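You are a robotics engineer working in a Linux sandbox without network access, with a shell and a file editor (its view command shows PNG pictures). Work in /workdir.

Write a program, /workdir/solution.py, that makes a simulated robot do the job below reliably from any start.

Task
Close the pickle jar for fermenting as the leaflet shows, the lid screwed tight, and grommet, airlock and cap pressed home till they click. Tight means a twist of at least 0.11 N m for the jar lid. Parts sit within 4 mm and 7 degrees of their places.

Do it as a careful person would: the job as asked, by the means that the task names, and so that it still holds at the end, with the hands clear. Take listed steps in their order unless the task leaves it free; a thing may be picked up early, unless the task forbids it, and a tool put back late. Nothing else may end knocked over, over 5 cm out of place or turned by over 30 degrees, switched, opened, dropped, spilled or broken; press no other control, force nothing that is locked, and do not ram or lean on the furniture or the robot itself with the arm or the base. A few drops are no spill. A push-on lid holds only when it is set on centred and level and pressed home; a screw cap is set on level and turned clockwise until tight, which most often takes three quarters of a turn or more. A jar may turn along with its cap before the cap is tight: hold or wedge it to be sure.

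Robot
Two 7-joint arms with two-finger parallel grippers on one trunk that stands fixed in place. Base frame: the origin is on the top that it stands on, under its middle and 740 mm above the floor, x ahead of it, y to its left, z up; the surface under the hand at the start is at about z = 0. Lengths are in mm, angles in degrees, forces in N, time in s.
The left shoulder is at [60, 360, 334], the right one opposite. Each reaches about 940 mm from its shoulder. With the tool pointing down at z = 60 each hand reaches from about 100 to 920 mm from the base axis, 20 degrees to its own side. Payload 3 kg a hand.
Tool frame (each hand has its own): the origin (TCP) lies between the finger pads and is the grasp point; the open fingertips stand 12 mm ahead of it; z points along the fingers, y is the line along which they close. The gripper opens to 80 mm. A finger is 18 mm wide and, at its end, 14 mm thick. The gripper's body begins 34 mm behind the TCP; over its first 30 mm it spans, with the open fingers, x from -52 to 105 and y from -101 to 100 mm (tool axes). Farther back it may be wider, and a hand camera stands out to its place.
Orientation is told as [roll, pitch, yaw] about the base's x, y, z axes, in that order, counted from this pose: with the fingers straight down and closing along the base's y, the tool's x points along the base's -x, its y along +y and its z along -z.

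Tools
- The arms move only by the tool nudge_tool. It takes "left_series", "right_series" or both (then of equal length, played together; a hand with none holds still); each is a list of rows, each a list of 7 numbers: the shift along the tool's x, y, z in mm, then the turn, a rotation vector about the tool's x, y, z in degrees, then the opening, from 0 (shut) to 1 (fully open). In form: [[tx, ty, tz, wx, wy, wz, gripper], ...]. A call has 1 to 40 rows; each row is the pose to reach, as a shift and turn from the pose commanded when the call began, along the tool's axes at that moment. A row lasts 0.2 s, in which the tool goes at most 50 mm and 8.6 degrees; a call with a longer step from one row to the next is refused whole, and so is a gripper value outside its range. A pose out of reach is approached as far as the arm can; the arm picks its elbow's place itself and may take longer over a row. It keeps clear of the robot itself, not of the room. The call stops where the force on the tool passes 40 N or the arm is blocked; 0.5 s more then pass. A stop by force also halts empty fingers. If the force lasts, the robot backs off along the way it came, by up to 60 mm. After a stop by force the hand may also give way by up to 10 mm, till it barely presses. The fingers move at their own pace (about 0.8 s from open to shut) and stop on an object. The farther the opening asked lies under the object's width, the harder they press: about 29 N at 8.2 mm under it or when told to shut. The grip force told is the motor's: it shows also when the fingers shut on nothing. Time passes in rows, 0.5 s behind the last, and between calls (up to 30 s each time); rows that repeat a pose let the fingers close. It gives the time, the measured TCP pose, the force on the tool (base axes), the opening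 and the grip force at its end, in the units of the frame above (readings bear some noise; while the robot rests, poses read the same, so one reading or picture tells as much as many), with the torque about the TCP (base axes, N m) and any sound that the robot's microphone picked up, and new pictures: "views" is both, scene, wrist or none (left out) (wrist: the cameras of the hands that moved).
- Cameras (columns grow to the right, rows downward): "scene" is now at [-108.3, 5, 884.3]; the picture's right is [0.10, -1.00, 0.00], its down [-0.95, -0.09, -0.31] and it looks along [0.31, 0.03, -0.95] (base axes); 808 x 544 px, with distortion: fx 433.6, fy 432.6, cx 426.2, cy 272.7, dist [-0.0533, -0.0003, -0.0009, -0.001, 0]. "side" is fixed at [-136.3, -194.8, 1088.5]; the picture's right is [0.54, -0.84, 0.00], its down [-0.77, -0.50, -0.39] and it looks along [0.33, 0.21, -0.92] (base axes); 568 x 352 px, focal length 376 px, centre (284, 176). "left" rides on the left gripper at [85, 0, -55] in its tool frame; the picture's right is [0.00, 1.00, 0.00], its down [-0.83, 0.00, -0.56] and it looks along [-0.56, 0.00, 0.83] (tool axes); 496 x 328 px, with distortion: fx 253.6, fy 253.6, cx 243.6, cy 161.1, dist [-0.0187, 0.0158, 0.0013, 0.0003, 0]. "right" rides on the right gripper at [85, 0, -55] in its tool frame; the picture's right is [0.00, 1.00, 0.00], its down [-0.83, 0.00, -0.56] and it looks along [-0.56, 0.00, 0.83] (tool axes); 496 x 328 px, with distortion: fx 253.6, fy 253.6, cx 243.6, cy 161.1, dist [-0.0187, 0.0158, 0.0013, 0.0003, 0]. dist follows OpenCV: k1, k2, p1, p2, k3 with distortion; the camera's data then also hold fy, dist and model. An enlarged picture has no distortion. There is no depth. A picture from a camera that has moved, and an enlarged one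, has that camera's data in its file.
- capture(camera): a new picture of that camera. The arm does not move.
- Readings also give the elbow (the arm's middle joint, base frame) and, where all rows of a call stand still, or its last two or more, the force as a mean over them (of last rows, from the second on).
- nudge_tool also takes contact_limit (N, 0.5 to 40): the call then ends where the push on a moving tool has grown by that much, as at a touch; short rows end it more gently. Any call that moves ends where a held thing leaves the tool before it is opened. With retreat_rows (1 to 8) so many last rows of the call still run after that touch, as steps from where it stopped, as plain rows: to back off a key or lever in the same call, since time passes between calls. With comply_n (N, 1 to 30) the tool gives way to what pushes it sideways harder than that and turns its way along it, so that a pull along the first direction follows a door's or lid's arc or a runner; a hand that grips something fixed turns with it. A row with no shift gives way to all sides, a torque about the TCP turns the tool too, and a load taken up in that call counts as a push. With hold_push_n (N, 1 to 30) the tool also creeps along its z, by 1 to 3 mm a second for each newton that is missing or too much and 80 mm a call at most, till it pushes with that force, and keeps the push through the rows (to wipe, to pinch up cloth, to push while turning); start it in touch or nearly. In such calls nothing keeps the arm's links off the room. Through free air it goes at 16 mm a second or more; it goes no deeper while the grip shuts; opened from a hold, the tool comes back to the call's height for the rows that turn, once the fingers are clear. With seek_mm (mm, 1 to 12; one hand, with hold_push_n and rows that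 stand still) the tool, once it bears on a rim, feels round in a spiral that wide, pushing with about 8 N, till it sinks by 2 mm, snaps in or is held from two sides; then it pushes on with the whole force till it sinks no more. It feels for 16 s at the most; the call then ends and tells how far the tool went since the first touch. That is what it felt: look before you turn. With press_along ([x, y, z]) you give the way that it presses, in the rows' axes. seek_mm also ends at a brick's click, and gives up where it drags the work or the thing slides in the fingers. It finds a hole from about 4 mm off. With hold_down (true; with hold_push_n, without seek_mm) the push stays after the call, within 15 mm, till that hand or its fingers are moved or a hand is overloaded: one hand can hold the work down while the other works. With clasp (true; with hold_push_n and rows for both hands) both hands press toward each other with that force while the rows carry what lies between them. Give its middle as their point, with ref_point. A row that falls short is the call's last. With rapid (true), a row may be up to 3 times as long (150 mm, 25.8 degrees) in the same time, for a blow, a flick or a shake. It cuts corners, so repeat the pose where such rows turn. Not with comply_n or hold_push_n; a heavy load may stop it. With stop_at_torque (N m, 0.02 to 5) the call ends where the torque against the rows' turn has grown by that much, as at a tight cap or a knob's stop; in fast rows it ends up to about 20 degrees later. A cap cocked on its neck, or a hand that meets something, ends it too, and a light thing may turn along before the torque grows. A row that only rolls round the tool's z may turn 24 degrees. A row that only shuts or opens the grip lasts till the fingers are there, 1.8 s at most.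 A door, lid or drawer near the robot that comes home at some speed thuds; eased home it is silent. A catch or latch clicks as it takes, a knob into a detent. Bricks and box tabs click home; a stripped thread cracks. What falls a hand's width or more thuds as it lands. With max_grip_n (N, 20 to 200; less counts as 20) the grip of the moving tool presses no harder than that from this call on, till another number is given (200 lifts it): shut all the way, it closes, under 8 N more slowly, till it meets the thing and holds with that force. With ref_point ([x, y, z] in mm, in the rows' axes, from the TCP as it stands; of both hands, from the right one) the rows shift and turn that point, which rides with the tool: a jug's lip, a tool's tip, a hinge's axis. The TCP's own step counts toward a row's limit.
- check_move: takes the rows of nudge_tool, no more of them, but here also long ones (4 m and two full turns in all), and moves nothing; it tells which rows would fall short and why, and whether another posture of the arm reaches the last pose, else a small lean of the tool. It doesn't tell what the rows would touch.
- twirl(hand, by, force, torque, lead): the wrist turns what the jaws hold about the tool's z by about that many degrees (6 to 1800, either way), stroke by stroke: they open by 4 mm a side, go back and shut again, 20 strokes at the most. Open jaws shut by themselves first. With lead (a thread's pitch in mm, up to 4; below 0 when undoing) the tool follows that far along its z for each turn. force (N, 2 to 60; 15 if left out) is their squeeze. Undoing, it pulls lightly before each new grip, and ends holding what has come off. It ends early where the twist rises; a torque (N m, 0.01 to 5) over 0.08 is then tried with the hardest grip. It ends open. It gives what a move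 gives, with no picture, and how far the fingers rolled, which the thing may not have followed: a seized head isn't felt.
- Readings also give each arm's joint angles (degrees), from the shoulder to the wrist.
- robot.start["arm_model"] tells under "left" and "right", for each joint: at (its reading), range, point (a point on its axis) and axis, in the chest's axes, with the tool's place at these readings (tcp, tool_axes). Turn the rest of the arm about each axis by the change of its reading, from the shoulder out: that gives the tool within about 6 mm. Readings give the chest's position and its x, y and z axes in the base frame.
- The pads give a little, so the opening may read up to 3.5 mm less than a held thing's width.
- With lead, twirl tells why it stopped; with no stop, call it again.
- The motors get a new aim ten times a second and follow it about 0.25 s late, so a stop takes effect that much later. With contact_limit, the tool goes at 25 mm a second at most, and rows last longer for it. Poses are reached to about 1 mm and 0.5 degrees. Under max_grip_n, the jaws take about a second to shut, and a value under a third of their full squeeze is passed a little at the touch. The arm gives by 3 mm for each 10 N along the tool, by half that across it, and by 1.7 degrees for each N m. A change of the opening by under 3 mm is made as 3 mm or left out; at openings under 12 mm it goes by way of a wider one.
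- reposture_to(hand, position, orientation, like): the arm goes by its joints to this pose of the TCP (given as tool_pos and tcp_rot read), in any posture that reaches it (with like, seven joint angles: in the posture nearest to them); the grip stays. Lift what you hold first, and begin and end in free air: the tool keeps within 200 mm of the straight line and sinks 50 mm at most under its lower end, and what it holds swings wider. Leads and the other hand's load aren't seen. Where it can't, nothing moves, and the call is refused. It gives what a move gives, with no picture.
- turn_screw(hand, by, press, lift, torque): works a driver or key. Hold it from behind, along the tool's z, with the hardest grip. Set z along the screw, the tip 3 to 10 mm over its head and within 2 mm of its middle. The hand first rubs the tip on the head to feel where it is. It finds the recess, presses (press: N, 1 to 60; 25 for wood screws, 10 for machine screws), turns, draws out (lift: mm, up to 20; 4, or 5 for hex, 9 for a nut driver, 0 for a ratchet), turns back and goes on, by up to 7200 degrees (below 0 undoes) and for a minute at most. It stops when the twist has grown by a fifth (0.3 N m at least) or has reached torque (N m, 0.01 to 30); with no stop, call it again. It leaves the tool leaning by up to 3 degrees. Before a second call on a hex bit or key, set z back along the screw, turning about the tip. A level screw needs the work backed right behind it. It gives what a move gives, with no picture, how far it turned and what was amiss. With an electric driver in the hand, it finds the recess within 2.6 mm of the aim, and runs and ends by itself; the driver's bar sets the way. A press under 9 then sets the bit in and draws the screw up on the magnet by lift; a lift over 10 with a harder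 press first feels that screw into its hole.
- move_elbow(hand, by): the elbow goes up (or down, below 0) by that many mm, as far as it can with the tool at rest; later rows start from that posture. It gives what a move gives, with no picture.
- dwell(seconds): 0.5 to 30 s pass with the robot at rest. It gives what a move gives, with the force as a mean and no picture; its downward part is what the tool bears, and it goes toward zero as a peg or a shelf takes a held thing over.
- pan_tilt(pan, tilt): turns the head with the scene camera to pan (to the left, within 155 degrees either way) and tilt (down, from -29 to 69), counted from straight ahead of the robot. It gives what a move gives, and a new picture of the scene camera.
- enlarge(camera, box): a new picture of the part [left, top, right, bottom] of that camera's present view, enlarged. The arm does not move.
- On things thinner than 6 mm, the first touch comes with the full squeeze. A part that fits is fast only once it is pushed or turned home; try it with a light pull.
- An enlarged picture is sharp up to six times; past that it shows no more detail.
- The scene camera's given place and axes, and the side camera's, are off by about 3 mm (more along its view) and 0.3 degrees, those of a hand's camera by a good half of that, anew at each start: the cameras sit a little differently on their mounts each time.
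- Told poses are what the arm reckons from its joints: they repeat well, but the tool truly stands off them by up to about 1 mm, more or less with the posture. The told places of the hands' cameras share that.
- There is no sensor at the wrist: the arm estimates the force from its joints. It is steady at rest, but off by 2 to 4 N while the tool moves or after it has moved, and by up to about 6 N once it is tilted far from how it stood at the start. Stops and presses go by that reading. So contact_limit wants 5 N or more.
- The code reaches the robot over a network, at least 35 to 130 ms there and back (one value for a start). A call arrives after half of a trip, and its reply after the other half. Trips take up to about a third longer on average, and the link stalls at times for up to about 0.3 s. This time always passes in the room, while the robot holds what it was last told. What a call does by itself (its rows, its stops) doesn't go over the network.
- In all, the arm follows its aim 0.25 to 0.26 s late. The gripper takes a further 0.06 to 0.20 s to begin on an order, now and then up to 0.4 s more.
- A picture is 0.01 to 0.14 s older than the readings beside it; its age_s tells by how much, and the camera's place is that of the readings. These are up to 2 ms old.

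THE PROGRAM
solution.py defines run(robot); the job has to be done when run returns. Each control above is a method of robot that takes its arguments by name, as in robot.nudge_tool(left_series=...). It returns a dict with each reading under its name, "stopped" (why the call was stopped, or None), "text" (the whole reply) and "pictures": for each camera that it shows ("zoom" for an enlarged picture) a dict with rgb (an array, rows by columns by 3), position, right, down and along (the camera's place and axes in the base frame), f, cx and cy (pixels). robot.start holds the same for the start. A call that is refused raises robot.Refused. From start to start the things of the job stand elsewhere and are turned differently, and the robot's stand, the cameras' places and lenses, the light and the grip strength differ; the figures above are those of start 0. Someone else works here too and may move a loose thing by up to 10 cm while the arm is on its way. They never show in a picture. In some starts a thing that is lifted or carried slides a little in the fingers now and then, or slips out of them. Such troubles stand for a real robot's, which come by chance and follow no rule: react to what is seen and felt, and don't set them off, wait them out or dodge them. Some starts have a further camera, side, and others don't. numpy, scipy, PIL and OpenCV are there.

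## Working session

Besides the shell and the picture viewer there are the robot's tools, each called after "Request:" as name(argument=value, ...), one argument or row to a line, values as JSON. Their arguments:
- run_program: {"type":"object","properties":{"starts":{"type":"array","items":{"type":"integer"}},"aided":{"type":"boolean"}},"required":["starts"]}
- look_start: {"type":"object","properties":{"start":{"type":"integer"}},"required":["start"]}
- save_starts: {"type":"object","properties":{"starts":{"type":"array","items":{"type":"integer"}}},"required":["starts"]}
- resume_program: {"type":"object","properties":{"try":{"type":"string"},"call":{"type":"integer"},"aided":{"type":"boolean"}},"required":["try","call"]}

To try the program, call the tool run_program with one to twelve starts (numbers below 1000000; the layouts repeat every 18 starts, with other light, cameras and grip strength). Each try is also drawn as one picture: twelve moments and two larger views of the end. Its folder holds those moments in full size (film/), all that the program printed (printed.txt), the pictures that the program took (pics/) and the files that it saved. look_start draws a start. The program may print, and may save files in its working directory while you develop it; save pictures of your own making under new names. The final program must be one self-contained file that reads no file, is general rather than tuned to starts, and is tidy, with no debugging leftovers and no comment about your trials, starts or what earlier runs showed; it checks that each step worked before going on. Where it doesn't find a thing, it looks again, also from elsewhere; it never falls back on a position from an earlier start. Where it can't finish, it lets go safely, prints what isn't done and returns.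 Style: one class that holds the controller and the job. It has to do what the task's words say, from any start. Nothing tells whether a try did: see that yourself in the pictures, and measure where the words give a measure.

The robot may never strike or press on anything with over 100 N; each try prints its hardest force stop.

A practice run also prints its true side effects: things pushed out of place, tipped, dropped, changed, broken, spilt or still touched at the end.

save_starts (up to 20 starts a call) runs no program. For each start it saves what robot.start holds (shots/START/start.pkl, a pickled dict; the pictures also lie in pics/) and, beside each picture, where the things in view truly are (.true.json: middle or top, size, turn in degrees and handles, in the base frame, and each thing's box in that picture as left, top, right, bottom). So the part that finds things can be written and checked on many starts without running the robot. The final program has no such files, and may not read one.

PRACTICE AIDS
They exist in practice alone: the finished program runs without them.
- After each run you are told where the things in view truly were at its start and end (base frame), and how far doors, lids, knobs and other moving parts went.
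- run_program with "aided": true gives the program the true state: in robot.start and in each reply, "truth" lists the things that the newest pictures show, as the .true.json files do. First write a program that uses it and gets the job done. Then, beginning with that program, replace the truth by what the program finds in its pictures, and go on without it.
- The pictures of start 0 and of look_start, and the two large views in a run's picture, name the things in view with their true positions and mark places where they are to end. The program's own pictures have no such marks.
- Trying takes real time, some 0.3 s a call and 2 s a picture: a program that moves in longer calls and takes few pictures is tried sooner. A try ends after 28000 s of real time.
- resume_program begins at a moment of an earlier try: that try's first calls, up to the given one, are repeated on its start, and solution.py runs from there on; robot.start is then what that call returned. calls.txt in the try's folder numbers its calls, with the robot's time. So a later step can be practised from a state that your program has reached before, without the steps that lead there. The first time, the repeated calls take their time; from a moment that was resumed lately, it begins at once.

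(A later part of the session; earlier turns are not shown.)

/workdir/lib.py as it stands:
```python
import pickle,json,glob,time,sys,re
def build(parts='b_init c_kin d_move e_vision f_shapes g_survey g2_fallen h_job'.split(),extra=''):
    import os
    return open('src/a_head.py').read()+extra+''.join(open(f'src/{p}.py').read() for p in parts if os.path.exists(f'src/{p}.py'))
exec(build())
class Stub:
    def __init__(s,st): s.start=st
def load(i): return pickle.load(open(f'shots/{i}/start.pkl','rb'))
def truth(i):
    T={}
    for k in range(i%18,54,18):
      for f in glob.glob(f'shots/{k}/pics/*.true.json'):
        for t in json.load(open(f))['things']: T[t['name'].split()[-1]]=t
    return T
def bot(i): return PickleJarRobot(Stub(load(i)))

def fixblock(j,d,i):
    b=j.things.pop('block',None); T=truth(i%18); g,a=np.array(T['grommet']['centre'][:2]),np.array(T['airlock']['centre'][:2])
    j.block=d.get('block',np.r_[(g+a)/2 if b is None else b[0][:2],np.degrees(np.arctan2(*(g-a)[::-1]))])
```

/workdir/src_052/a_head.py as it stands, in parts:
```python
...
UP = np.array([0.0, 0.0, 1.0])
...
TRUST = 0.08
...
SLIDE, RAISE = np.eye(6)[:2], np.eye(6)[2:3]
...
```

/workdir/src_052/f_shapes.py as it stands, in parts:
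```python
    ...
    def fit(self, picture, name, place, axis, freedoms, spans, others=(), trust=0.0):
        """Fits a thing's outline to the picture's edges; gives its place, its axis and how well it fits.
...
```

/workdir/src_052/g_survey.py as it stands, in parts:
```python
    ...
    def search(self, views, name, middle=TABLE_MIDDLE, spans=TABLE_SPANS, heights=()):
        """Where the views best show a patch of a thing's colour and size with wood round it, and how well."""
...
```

View /workdir/v/a.png

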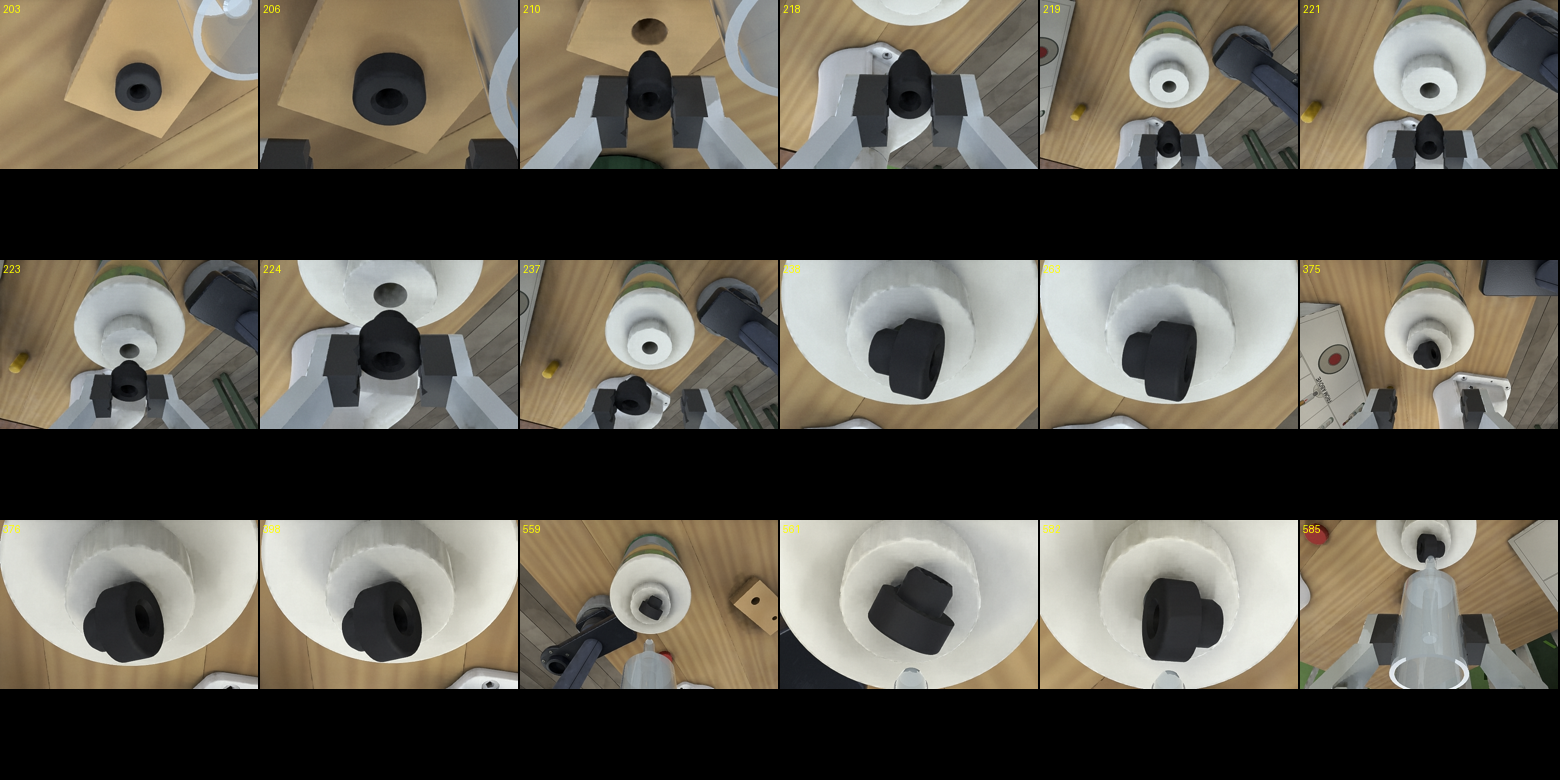

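```bash
cd /workdir && python3 - <<'E'
import glob,re
for f in sorted(glob.glob('runs/0[345]*/log.txt')):
    L=open(f).read().splitlines(); on=False; W=[]
    for l in L:
        if l.startswith('== insert grommet'): on=True; W=[]
        elif on and l.startswith(('==','!!')):
            on=False
            w=[a for a,b in W if b>5]
            if w and (max(w)-min(w)>1.5 or len(W)-len(w)>3): print(f[5:-8],W,l[:40])
        elif on:
            m=re.search(r'nudge.* w ([\d.]+) ([\d.-]+)',l)
            if m: W.append((float(m.group(1)),float(m.group(2))))
E
awk '/== insert grommet/{f=1} f' runs/050_start115/log.txt | head -32 | cut -c1-170
```

```text
034_start20 [(14.8, 17.9), (14.8, 17.7), (14.8, 17.6), (14.8, 17.3), (20.9, 25.6), (21.5, 22.9), (21.5, 23.2), (21.5, 23.0), (21.5, 23.8), (21.5, 23.2), (21.5, 23.4), (21.5, 22.9), (21.5, 23.4), (21.5, 23.2), (21.5, 22.9), (21.5, 24.0), (21.5, 23.4), (21.5, 23.4), (21.5, 23.8), (21.5, 23.3), (37.4, 0.1), (37.4, 0.1)] == inspect left grommet
034_start23 [(14.8, 17.2), (14.8, 16.8), (14.8, 17.9), (14.8, 17.3), (20.9, 21.5), (21.7, 22.3), (21.7, 22.9), (21.7, 22.0), (21.7, 22.7), (21.7, 22.6), (21.7, 22.5), (21.7, 22.4), (21.7, 22.5), (21.7, 22.5), (21.7, 22.7), (21.7, 22.2), (21.7, 22.5), (21.7, 22.2), (21.7, 22.5), (37.6, 0.1), (37.6, 0.1)] == inspect left grommet
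034_start25 [(14.4, 17.3), (14.4, 17.0), (14.4, 17.6), (14.4, 17.6), (21.1, 22.1), (21.4, 21.8), (21.4, 22.3), (21.4, 21.6), (21.4, 22.3), (21.4, 22.0), (21.4, 22.3), (21.4, 21.1), (21.4, 21.4), (21.4, 21.6), (21.4, 21.4), (21.4, 21.2), (21.4, 21.5), (21.4, 21.3), (37.4, 0.1), (37.4, 0.0)] == inspect right grommet
034_start26 [(15.2, 18.2), (15.2, 17.3), (15.2, 17.2), (15.2, 18.2), (22.0, 22.3), (22.2, 19.5), (22.2, 20.3), (22.2, 19.9), (22.2, 19.7), (22.2, 19.6), (22.2, 20.1), (22.2, 20.1), (22.2, 19.8), (22.2, 19.6), (22.2, 19.5), (21.8, 17.7), (21.8, 17.2), (21.8, 17.7), (21.8, 18.1), (21.8, 18.2), (21.8, 17.5), (21.8, 17.9), (21.8, 17.1), (21.8, 17.0), (21.8, 17.6), (21.8, 17.7), (21.8, 17.7), (21.8, 17.6), (21.8, 17.5), (21.8, 17.3), (21.8, 17.6), (21.8, 18.4), (21.8, 17.8), (37.8, 0.1), (37.8, 0.0)] == tamp grommet
034_start29 [(14.3, 16.7), (14.3, 16.5), (14.1, 16.3), (14.1, 16.3), (16.7, 28.3), (20.9, 20.3), (20.9, 20.5), (20.9, 20.0), (20.9, 20.3), (20.9, 21.0), (20.9, 20.0), (20.9, 19.9), (20.9, 20.7), (20.9, 20.5), (20.9, 20.2), (20.9, 20.1), (20.9, 20.2), (36.5, 0.0), (37.0, 0.0)] == inspect right grommet
034_start31 [(13.9, 18.4), (13.9, 17.9), (13.9, 18.4), (13.9, 18.0), (20.7, 23.8), (21.4, 21.5), (21.4, 21.5), (21.4, 22.2), (21.4, 21.8), (21.4, 21.9), (21.4, 22.4), (21.4, 22.9), (21.4, 22.6), (21.4, 22.6), (21.4, 22.4), (21.4, 22.4), (21.4, 22.0), (21.4, 22.0), (21.4, 22.3), (21.4, 22.4), (21.4, 22.1), (37.4, 0.0), (37.4, 0.0), (37.4, 0.1)] == inspect left grommet
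034_start32 [(15.0, 18.0), (15.0, 18.0), (15.0, 17.6), (15.0, 18.0), (20.7, 25.4), (21.4, 23.2), (21.4, 23.6), (21.4, 23.4), (21.4, 22.9), (21.4, 23.3), (21.4, 23.4), (21.4, 23.9), (21.4, 23.6), (21.4, 23.0), (21.4, 24.0), (21.4, 23.3), (21.4, 23.4), (21.4, 22.8), (21.4, 23.4), (21.4, 23.6), (37.4, 0.0), (37.4, 0.2)] == inspect left grommet
034_start41 [(15.1, 17.1), (15.1, 17.7), (15.1, 17.1), (15.1, 17.7), (20.9, 24.4), (21.4, 22.5), (21.4, 22.6), (21.4, 23.2), (21.4, 22.9), (21.4, 23.1), (21.4, 22.7), (21.4, 23.0), (21.4, 23.2), (21.4, 22.7), (21.4, 23.2), (21.4, 23.5), (21.4, 22.4), (21.4, 22.4), (37.6, 0.0), (37.6, 0.1)] == inspect left grommet
034_start44 [(15.7, 17.6), (15.7, 17.7), (15.7, 18.2), (15.7, 17.3), (21.8, 22.3), (22.1, 22.2), (22.1, 21.8), (22.1, 22.0), (22.1, 22.1), (22.1, 22.1), (22.1, 21.6), (22.1, 21.9), (22.1, 22.2), (22.1, 22.3), (22.1, 22.3), (22.1, 22.1), (22.1, 22.5), (22.1, 22.2), (22.1, 22.6), (22.1, 22.0), (38.2, 0.3), (38.2, 0.0), (38.2, 0.1)] == inspect right grommet
034_start64 [(15.2, 18.9), (15.2, 18.0), (15.2, 18.1), (15.2, 18.1), (21.2, 22.3), (21.2, 22.9), (21.2, 22.7), (21.2, 23.2), (21.2, 22.8), (21.2, 23.3), (21.2, 22.7), (21.6, 23.5), (21.6, 23.1), (21.6, 22.8), (21.6, 22.9), (37.6, 0.1), (37.6, 0.1)] == inspect right grommet
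034_start65 [(14.4, 17.1), (14.4, 17.1), (14.4, 16.9), (14.4, 17.1), (21.6, 22.5), (22.2, 20.6), (22.2, 21.6), (22.2, 20.6), (22.2, 21.2), (22.2, 21.1), (22.2, 20.8), (22.2, 21.0), (22.2, 20.8), (22.2, 20.6), (38.1, 0.1), (38.1, 0.0)] == inspect right grommet
034_start66 [(15.1, 17.9), (15.1, 18.3), (15.1, 17.9), (15.1, 17.6), (21.2, 24.0), (21.6, 22.6), (21.6, 22.4), (21.6, 22.9), (21.6, 22.9), (21.6, 22.2), (21.6, 22.7), (21.6, 22.2), (21.6, 22.9), (21.6, 22.8), (21.6, 22.7), (21.6, 22.6), (21.6, 23.0), (37.4, 0.1), (37.4, 0.0)] == inspect right grommet
042_start67 [(15.2, 18.4), (15.2, 17.3), (15.2, 17.8), (15.2, 18.0), (20.9, 21.9), (21.6, 19.8), (21.6, 19.8), (21.6, 19.8), (21.6, 19.9), (21.6, 20.3), (37.4, 0.1), (37.4, 0.1)] == tamp grommet
042_start68 [(14.6, 16.7), (14.6, 16.5), (14.6, 16.9), (14.6, 16.4), (21.8, 24.6), (22.3, 22.9), (22.3, 22.9), (38.4, 0.0), (38.4, 0.0)] == tamp grommet
042_start69 [(15.2, 17.7), (15.2, 17.9), (15.2, 16.9), (15.2, 17.0), (21.1, 20.3), (21.4, 21.5), (21.4, 21.3), (21.4, 21.1), (21.4, 20.1), (21.4, 20.2), (37.4, 0.0), (37.4, 0.1)] == tamp grommet
042_start70 [(14.4, 17.5), (14.4, 17.4), (14.4, 17.5), (14.4, 17.4), (21.1, 22.2), (21.4, 19.7), (21.4, 19.6), (37.4, 0.0), (37.4, 0.1)] == tamp grommet
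042_start71 [(14.9, 17.3), (14.9, 17.7), (14.9, 16.9), (14.9, 17.7), (21.6, 22.8), (22.1, 19.8), (22.1, 19.7), (22.1, 19.6), (22.1, 19.5), (38.2, 0.2), (38.2, 0.0)] == tamp grommet
042_start72 [(15.1, 17.0), (15.1, 16.9), (21.9, 20.3), (22.2, 22.4), (22.2, 22.0), (22.2, 22.1), (22.2, 22.0), (22.2, 21.9), (38.2, 0.1), (38.2, 0.0)] == tamp grommet
042_start73 [(14.4, 18.4), (14.4, 18.5), (14.8, 19.0), (14.4, 18.3), (20.9, 23.1), (21.3, 22.6), (21.7, 22.6), (37.6, 0.0), (37.6, 0.0)] == tamp grommet
042_start74 [(14.0, 18.3), (14.0, 17.7), (14.0, 17.7), (14.0, 17.6), (21.1, 20.3), (21.4, 21.6), (21.4, 22.3), (37.4, 0.1), (37.4, 0.0)] == tamp grommet
042_start76 [(13.9, 18.6), (13.9, 18.0), (13.9, 18.0), (13.9, 18.4), (20.9, 23.2), (21.4, 22.8), (21.6, 22.9), (21.6, 23.8), (21.6, 22.6), (21.6, 22.9), (37.5, 0.1), (37.5, 0.0)] == tamp grommet
042_start77 [(14.6, 17.0), (14.6, 16.6), (13.9, 19.3), (13.9, 19.2), (17.3, 33.7), (21.4, 22.4), (21.4, 22.2), (37.4, 0.0), (37.4, 0.1)] == tamp grommet
042_start78 [(15.3, 17.5), (15.3, 16.9), (15.3, 17.5), (15.3, 16.7), (21.1, 22.6), (21.6, 21.1), (21.6, 21.6), (37.5, 0.0), (37.5, 0.1)] == tamp grommet
046_start79 [(14.6, 17.7), (14.6, 18.2), (14.6, 18.2), (14.6, 17.9), (21.4, 23.4), (22.0, 22.0), (22.0, 22.7), (22.0, 22.9), (22.0, 22.6), (22.0, 22.6), (38.0, 0.1), (38.0, 0.0)] == tamp grommet
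046_start80 [(14.4, 17.3), (14.4, 17.0), (14.2, 17.8), (14.2, 17.9), (21.4, 19.8), (21.9, 21.2), (21.9, 21.6), (21.9, 21.3), (21.9, 21.5), (38.0, 0.1), (38.0, 0.1)] == tamp grommet
046_start81 [(14.1, 17.6), (14.1, 17.5), (14.1, 17.9), (14.1, 17.5), (21.3, 20.7), (21.7, 22.6), (21.7, 23.1), (21.7, 22.9), (21.7, 23.0), (21.7, 22.5), (37.6, 0.0), (37.6, 0.0)] == tamp grommet
046_start82 [(14.3, 17.3), (14.3, 16.9), (13.6, 19.2), (13.6, 19.9), (21.1, 21.9), (21.6, 22.7), (21.6, 22.1), (37.5, 0.1), (37.5, 0.0)] == tamp grommet
046_start83 [(15.6, 15.6), (15.2, 15.4), (15.2, 14.9), (15.2, 15.2), (20.9, 19.0), (21.7, 18.2), (21.7, 17.8), (21.7, 17.5), (21.7, 18.6), (21.7, 18.0), (37.6, 0.0), (37.6, 0.0)] == tamp grommet
046_start84 [(15.1, 17.4), (15.1, 17.4), (15.1, 17.3), (15.1, 17.0), (21.1, 23.7), (21.6, 22.0), (21.6, 22.5), (21.6, 22.2), (37.4, 0.0), (37.4, 0.1)] == tamp grommet
046_start85 [(15.1, 18.6), (15.1, 18.4), (15.1, 18.1), (15.1, 18.1), (21.1, 20.7), (21.5, 21.4), (21.5, 21.6), (21.5, 21.6), (21.5, 21.6), (21.5, 21.3), (21.5, 21.9), (37.4, 0.0), (37.4, 0.1)] == tamp grommet
046_start86 [(14.8, 15.8), (14.8, 16.7), (14.8, 16.4), (14.8, 16.8), (20.9, 22.5), (21.7, 19.3), (21.7, 19.6), (21.7, 19.6), (37.6, 0.0), (37.6, 0.2)] == tamp grommet
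046_start87 [(14.8, 16.3), (14.8, 16.6), (14.8, 16.5), (14.8, 16.3), (21.3, 19.8), (21.7, 19.9), (21.7, 20.7), (37.6, 0.1), (37.6, 0.1)] == tamp grommet
046_start88 [(14.3, 19.4), (14.3, 19.6), (14.3, 19.3), (14.3, 19.0), (21.1, 22.3), (21.4, 23.1), (21.4, 22.6), (21.4, 22.4), (21.4, 22.0), (21.4, 22.8), (37.4, 0.1), (37.4, 0.0)] == tamp grommet
046_start89 [(14.5, 19.2), (14.5, 19.1), (14.5, 19.3), (14.5, 19.5), (20.8, 22.6), (21.4, 22.2), (21.4, 22.5), (21.4, 22.2), (37.6, 0.1), (37.6, 0.0)] == tamp grommet
046_start90 [(14.7, 18.7), (14.7, 17.8), (14.7, 18.0), (14.7, 18.5), (20.9, 23.3), (21.6, 21.2), (21.6, 21.8), (37.4, 0.1), (37.4, 0.1)] == tamp grommet
048_start100 [(14.5, 17.6), (14.5, 17.8), (14.5, 17.7), (14.5, 17.7), (20.7, 25.3), (21.4, 22.8), (21.4, 23.1), (37.5, 0.1), (37.5, 0.0)] == tamp grommet
048_start101 [(14.1, 18.8), (14.1, 19.4), (14.1, 18.7), (14.1, 19.4), (21.6, 22.2), (22.2, 21.6), (22.2, 22.3), (22.2, 21.2), (38.1, 0.0), (38.1, 0.1)] == tamp grommet
048_start102 [(14.4, 17.6), (14.4, 17.6), (14.4, 18.3), (14.4, 17.4), (21.3, 20.3), (21.6, 21.6), (21.6, 22.2), (21.6, 21.5), (21.6, 21.9), (37.5, 0.1), (37.5, 0.2)] == tamp grommet
048_start91 [(15.8, 16.9), (15.8, 17.3), (15.8, 18.0), (15.8, 17.2), (22.0, 22.4), (22.3, 21.4), (22.3, 21.0), (38.3, 0.2), (38.3, 0.1)] == tamp grommet
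048_start92 [(14.2, 18.9), (14.2, 19.1), (13.9, 18.4), (13.9, 18.1), (20.9, 22.9), (21.6, 21.7), (21.6, 21.8), (21.6, 22.5), (21.6, 22.3), (37.4, 0.1), (37.4, 0.1)] == tamp grommet
048_start93 [(13.9, 17.8), (13.9, 17.5), (13.9, 17.5), (13.9, 18.1), (21.0, 22.1), (21.4, 21.7), (21.4, 22.0), (21.4, 22.0), (21.4, 22.3), (37.6, 0.1), (37.6, 0.2)] == tamp grommet
048_start94 [(14.4, 18.5), (14.4, 17.4), (14.4, 18.4), (14.4, 18.4), (21.2, 23.1), (22.0, 21.5), (22.0, 22.0), (22.0, 21.3), (38.0, 0.1), (38.0, 0.0)] == tamp grommet
048_start96 [(14.4, 16.7), (14.4, 17.4), (14.4, 17.4), (14.4, 16.8), (18.0, 32.9), (21.8, 22.3), (21.8, 22.3), (21.8, 23.0), (37.9, 0.1), (37.9, 0.0)] == tamp grommet
048_start97 [(15.6, 18.1), (15.6, 17.6), (15.6, 17.8), (15.6, 17.5), (21.7, 22.3), (22.1, 19.8), (22.1, 20.1), (22.0, 19.3), (38.0, 0.2), (38.0, 0.1)] == tamp grommet
048_start98 [(15.4, 17.9), (15.4, 17.7), (15.4, 17.7), (15.4, 17.9), (18.8, 30.0), (22.1, 21.4), (22.2, 22.1), (38.2, 0.0), (38.2, 0.0)] == tamp grommet
048_start99 [(14.6, 17.0), (14.6, 16.9), (14.6, 16.4), (14.6, 16.9), (18.2, 30.8), (21.3, 23.1), (21.5, 20.8), (21.5, 20.3), (21.5, 20.7), (21.5, 20.5), (21.5, 21.0), (37.4, 0.1), (37.4, 0.1)] == tamp grommet
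050_start103 [(14.7, 18.9), (14.7, 19.0), (14.7, 18.9), (14.7, 18.9), (17.1, 27.5), (21.6, 22.6), (21.6, 22.5), (37.5, 0.0), (37.5, 0.1)] == tamp grommet
050_start104 [(15.4, 15.1), (15.4, 16.1), (15.4, 15.8), (15.4, 15.5), (21.1, 19.0), (21.6, 17.9), (21.6, 18.6), (37.5, 0.0), (37.5, 0.0)] == tamp grommet
050_start110 [(14.4, 17.3), (14.4, 16.9), (14.4, 16.9), (14.4, 17.6), (20.9, 24.3), (21.2, 22.4), (21.6, 22.2), (37.4, 0.1), (37.4, 0.2)] == tamp grommet
050_start112 [(14.6, 18.2), (14.6, 18.1), (14.6, 17.4), (14.6, 18.1), (21.9, 21.1), (22.4, 20.0), (22.4, 18.9), (22.4, 19.1), (22.4, 19.4), (22.4, 18.9), (22.4, 19.1), (38.6, 0.0), (38.6, 0.1)] == tamp grommet
050_start114 [(14.4, 18.4), (14.4, 18.2), (14.4, 17.9), (14.4, 18.7), (21.3, 22.9), (21.7, 23.2), (21.7, 22.6), (37.6, 0.1), (37.6, 0.1)] == tamp grommet
050_start115 [(14.3, 18.4), (14.3, 18.0), (14.3, 18.4), (14.3, 18.4), (21.1, 24.4), (21.6, 22.0), (21.6, 22.5), (37.7, 0.0), (37.7, 0.1)] == tamp grommet
050_start116 [(14.9, 18.4), (14.9, 18.3), (14.9, 18.1), (14.9, 18.2), (21.6, 23.0), (22.2, 22.4), (22.2, 21.5), (38.2, 0.1), (38.2, 0.1), (38.2, 0.2)] == tamp grommet
050_start117 [(14.4, 18.8), (14.4, 18.6), (14.4, 18.2), (14.4, 18.0), (21.4, 24.6), (21.8, 22.8), (21.8, 22.9), (21.8, 23.0), (21.8, 22.5), (21.8, 22.7), (37.8, 0.1), (37.8, 0.0)] == tamp grommet
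050_start118 [(14.0, 18.8), (14.0, 18.3), (14.0, 18.5), (14.0, 18.2), (20.8, 24.1), (21.6, 23.0), (21.6, 23.0), (21.6, 22.4), (21.6, 22.5), (21.6, 22.5), (37.5, 0.1), (37.5, 0.0)] == tamp grommet
050_start119 [(14.7, 17.5), (14.7, 18.0), (14.7, 17.7), (14.7, 17.9), (21.4, 22.0), (22.1, 19.5), (22.1, 19.9), (38.0, 0.0), (38.0, 0.1)] == tamp grommet
== insert grommet
 323.4 nudge r [282.9, -115.1, 113.1] [0.1, 0.0, 99.9] F [2.3, -2.9, 0.5] Mz 0.05 w 14.3 18.4   
 325.8 nudge r [282.5, -114.7, 400.1] [0.1, 0.0, 100.0] F [2.3, -0.8, 0.8] Mz -0.15 w 14.3 18.0   
 327.3 repos r [229.2, 28.5, 400.1] [0.0, 0.0, 105.0] F [1.3, -3.0, 2.3] Mz 0.15 w 14.3 18.2   
   plan ('right', 'park', 50.0, 'room', 64, [66.4, -24.1, -0.0, 133.4, -0.1, 70.8, -38.6])
 329.4 nudge r [230.7, 26.9, 269.9] [0.1, -0.1, 105.0] F [1.3, -0.4, 3.0] Mz 0.09 w 14.3 18.4   
   FIT052 grommet [230.6, 26.9, 246.1] moved [0.0, 0.0, -0.0] lean 0.2 q 0.36 err [-0.3, -0.1, 0.6] tilt 0
   FIT053 lid [229.3, 27.8, 157.0] moved [-0.5, -0.2, 0.0] lean 0.0 q 0.62 err [0.3, -0.2, 0.0] tilt 0
 331.9 nudge r [228.9, 28.1, 245.0] [-0.3, 0.2, 105.0] F [0.1, -0.5, 1.5] Mz 0.11 w 14.3 18.4  {'contact_limit': 8} 
   FIT054 lid [229.4, 27.7, 157.0] moved [0.1, -0.1, 0.0] lean 0.0 q 0.54 err [0.4, -0.3, 0.0] tilt 0
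 334.3 nudge r [229.6, 27.5, 228.9] [0.2, 0.3, 104.9] F [-0.4, 0.4, 1.2] Mz 0.08 w 21.1 24.4  {'contact_limit': 8} 
   FIT055 lid [229.6, 27.5, 157.0] moved [0.2, -0.3, 0.0] lean 0.0 q 0.50 err [0.6, -0.5, 0.0] tilt 0
   FIT056 grommet [229.5, 27.4, 205.5] moved [0.0, 0.0, 0.4] lean 0.3 q 0.45 err [0.6, -0.6, 1.0] tilt 0
 335.9 nudge r [229.5, 27.9, 217.9] [0.2, 0.3, 104.9] F [-0.3, 0.0, 3.3] Mz 0.06 w 21.6 22.0  {'contact_limit': 8} 
 338.3 nudge r [229.4, 28.0, 207.5] [0.1, 0.2, 104.9] F [-0.1, -1.9, 4.1] Mz -0.03 w 21.6 22.5  {'contact_limit': 6.0} [": the force on the tool changed by as much as was
 339.2 nudge r [229.3, 28.0, 207.4] [0.1, 0.2, 104.9] F [0.1, -1.9, 3.1] Mz -0.03 w 37.7 0.0  {'max_grip_n': 20} 
 341.1 nudge r [229.0, 27.3, 257.5] [0.1, 0.1, 104.9] F [1.8, -1.7, 1.1] Mz -0.03 w 37.7 0.1   
== tamp grommet
 344.8 nudge r [229.7, 28.1, 270.0] [0.1, 0.2, 104.9] F [1.0, -1.9, 1.4] Mz -0.11 w 37.7 0.1   
 346.4 nudge r [229.8, 27.5, 400.3] [0.0, 0.0, 105.0] F [2.7, -2.5, 1.1] Mz -0.15 w 37.7 0.1   
 347.6 repos r [229.7, 27.6, 399.9] [0.1, 0.0, 120.0] F [3.0, -2.1, 1.9] Mz 0.04 w 37.7 0.1   
   plan ('right', 'park', 50.0, 'room', 60, [66.4, -24.3, -0.0, 133.5, 0.0, 70.7, -53.6])
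 348.5 nudge r [229.7, 27.7, 399.8] [0.1, 0.0, 120.1] F [3.1, -2.1, 1.9] Mz 0.05 w 41.6 0.0  {'max_grip_n': 20} 
 350.3 nudge r [229.7, 27.7, 255.4] [0.1, 0.0, 120.1] F [1.6, -1.6, 3.2] Mz -0.06 w 41.6 0.1   
   FIT057 lid [229.4, 27.7, 157.0] moved [-0.2, 0.2, 0.0] lean 0.0 q 0.49 err [0.4, -0.3, 0.0] tilt 0
== inspect right grommet
   FIT058 grommet [229.4, 28.5, 182.7] moved [-0.0, 0.9, 0.7] lean 0.0 q 0.68 err [0.4, 0.5, -0.8] tilt 0
 353.7 nudge r [229.7, 27.6, 255.6] [0.0, 0.0, 120.1] F [1.5, -1.6, 3.1] Mz -0.06 w 0.0 0.1  {'max_grip_n': 20} 
 354.7 nudge r [229.7, 27.6, 255.5] [0.1, 0.0, 120.1] F [1.5, -1.6, 3.1] Mz -0.06 w 0.0 0.2  {'max_grip_n': 200} 
 356.5 nudge r [229.6, 27.4, 229.4] [0.0, 0.0, 120.1] F [0.4, -3.3, 2.0] Mz 0.15 w 0.0 0.1  {'contact_limit': 8} 
 359.2 nudge r [229.3, 27.7, 214.9] [0.1, 0.0, 120.1] F [0.2, -2.3, 3.1] Mz 0.14 w 0.0 0.0  {'contact_limit': 6} [": the force on the tool changed by as much as was asked
 360.0 nudge r [229.3, 27.9, 214.8] [0.0, -0.1, 120.1] F [-0.4, -3.3, 7.2] Mz 0.13 w 0.0 0.1   
```

```bash
cd /workdir && ls runs/052_start1011/pics | awk -F_ '$1>=224 && $1<=240' | grep png | tr '\n' ' '; python3 - <<'E'
from PIL import Image
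a=Image.open('runs/052_start1011/pics/237_zoom.png').convert('RGB'); b=Image.open('runs/052_start1011/pics/224_zoom.png').convert('RGB'); print(a.size,b.size)
w,h=a.size; c=a.crop((w//4,h//2,w*3//4+20,h)).resize((w+40,h),Image.LANCZOS)
W=Image.new('RGB',(w+40+b.size[0],h)); W.paste(c,(0,0)); W.paste(b,(w+40,0)); W.save('v/a.png')
E
cat runs/052_start1011/pics/237_zoom.json | head -c 600
```

```text
224_zoom.png 237_zoom.png 238_zoom.png (496, 324) (496, 324)
{"position": [184.0, -27.4, 311.6], "right": [-0.8673, -0.4977, -0.0007], "down": [-0.4115, 0.7164, 0.5634], "along": [-0.2799, 0.489, -0.8261], "f": 305.2, "cx": 248.1, "cy": 160.2, "age_s": 0.093}
```

View /workdir/v/a.png

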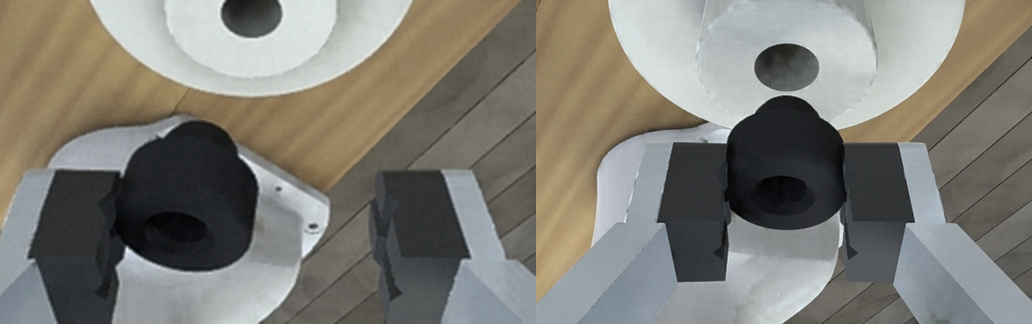

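```bash
cd /workdir && grep -h -A1 '== inspect' runs/04[268]*/log.txt runs/050*/log.txt | grep FIT | awk '{for(i=1;i<=NF;i++) if($i=="q") print $2,$(i+1)}' | sort -k1,1 -k2,2n | awk '{a[$1]=a[$1]" "$2; n[$1]++} END{for(k in a) print k,n[k],substr(a[k],1,70)}'; python3 - <<'E'
from lib import *
import json
from PIL import Image
j=bot(3)
for f in (238,263,376,398,561):
    p={k:np.array(v) if isinstance(v,list) else v for k,v in json.load(open(f'runs/052_start1011/pics/{f}_zoom.json')).items()}; p['rgb']=np.array(Image.open(f'runs/052_start1011/pics/{f}_zoom.png').convert('RGB'))
    lid=j.fit(p,'lid',np.array([139.,47,157]),UP,SLIDE,(5,5))[0]
    o=j.fit(p,'grommet',np.r_[lid[:2],182],UP,np.r_[SLIDE,RAISE],(5,5,15),[('lid',lid,UP)],TRUST); print(f,lid.round(1),o[0].round(1),round(o[2],2))
E
```

```text
bell 40  0.48 0.50 0.51 0.52 0.53 0.53 0.53 0.54 0.54 0.54 0.55 0.55 0.56 0.56
press 45  0.43 0.44 0.45 0.46 0.47 0.48 0.48 0.48 0.49 0.50 0.50 0.50 0.50 0.50
cap 78  0.55 0.55 0.56 0.56 0.56 0.56 0.56 0.56 0.56 0.56 0.56 0.56 0.57 0.57
weight 44  0.43 0.45 0.45 0.45 0.45 0.45 0.45 0.46 0.46 0.46 0.46 0.46 0.47 0.47
lid 44  0.47 0.49 0.50 0.51 0.51 0.52 0.52 0.52 0.52 0.52 0.53 0.53 0.53 0.53
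airlock 45  0.40 0.40 0.48 0.50 0.50 0.52 0.52 0.54 0.54 0.54 0.54 0.54 0.54 0.54
grommet 88  0.60 0.62 0.64 0.64 0.64 0.64 0.65 0.65 0.65 0.65 0.65 0.65 0.65 0.65
238 [140.5  47.5 157. ] [142.   47.  182.1] 0.22
263 [140.4  47.9 157. ] [143.2  49.  181.2] 0.26
376 [139.4  47.1 157. ] [141.2  46.  189.4] 0.35
398 [139.7  47.2 157. ] [141.8  50.6 185.6] 0.35
561 [137.7  46.6 157. ] [140.1  48.5 182.5] 0.23
```

Request:
save_starts(
  starts=[1011],
)

```text
shots/1011: start.pkl, pics/000_scene.true.json, pics/000_right.true.json, pics/000_left.true.json, pics/000_side.true.json
```

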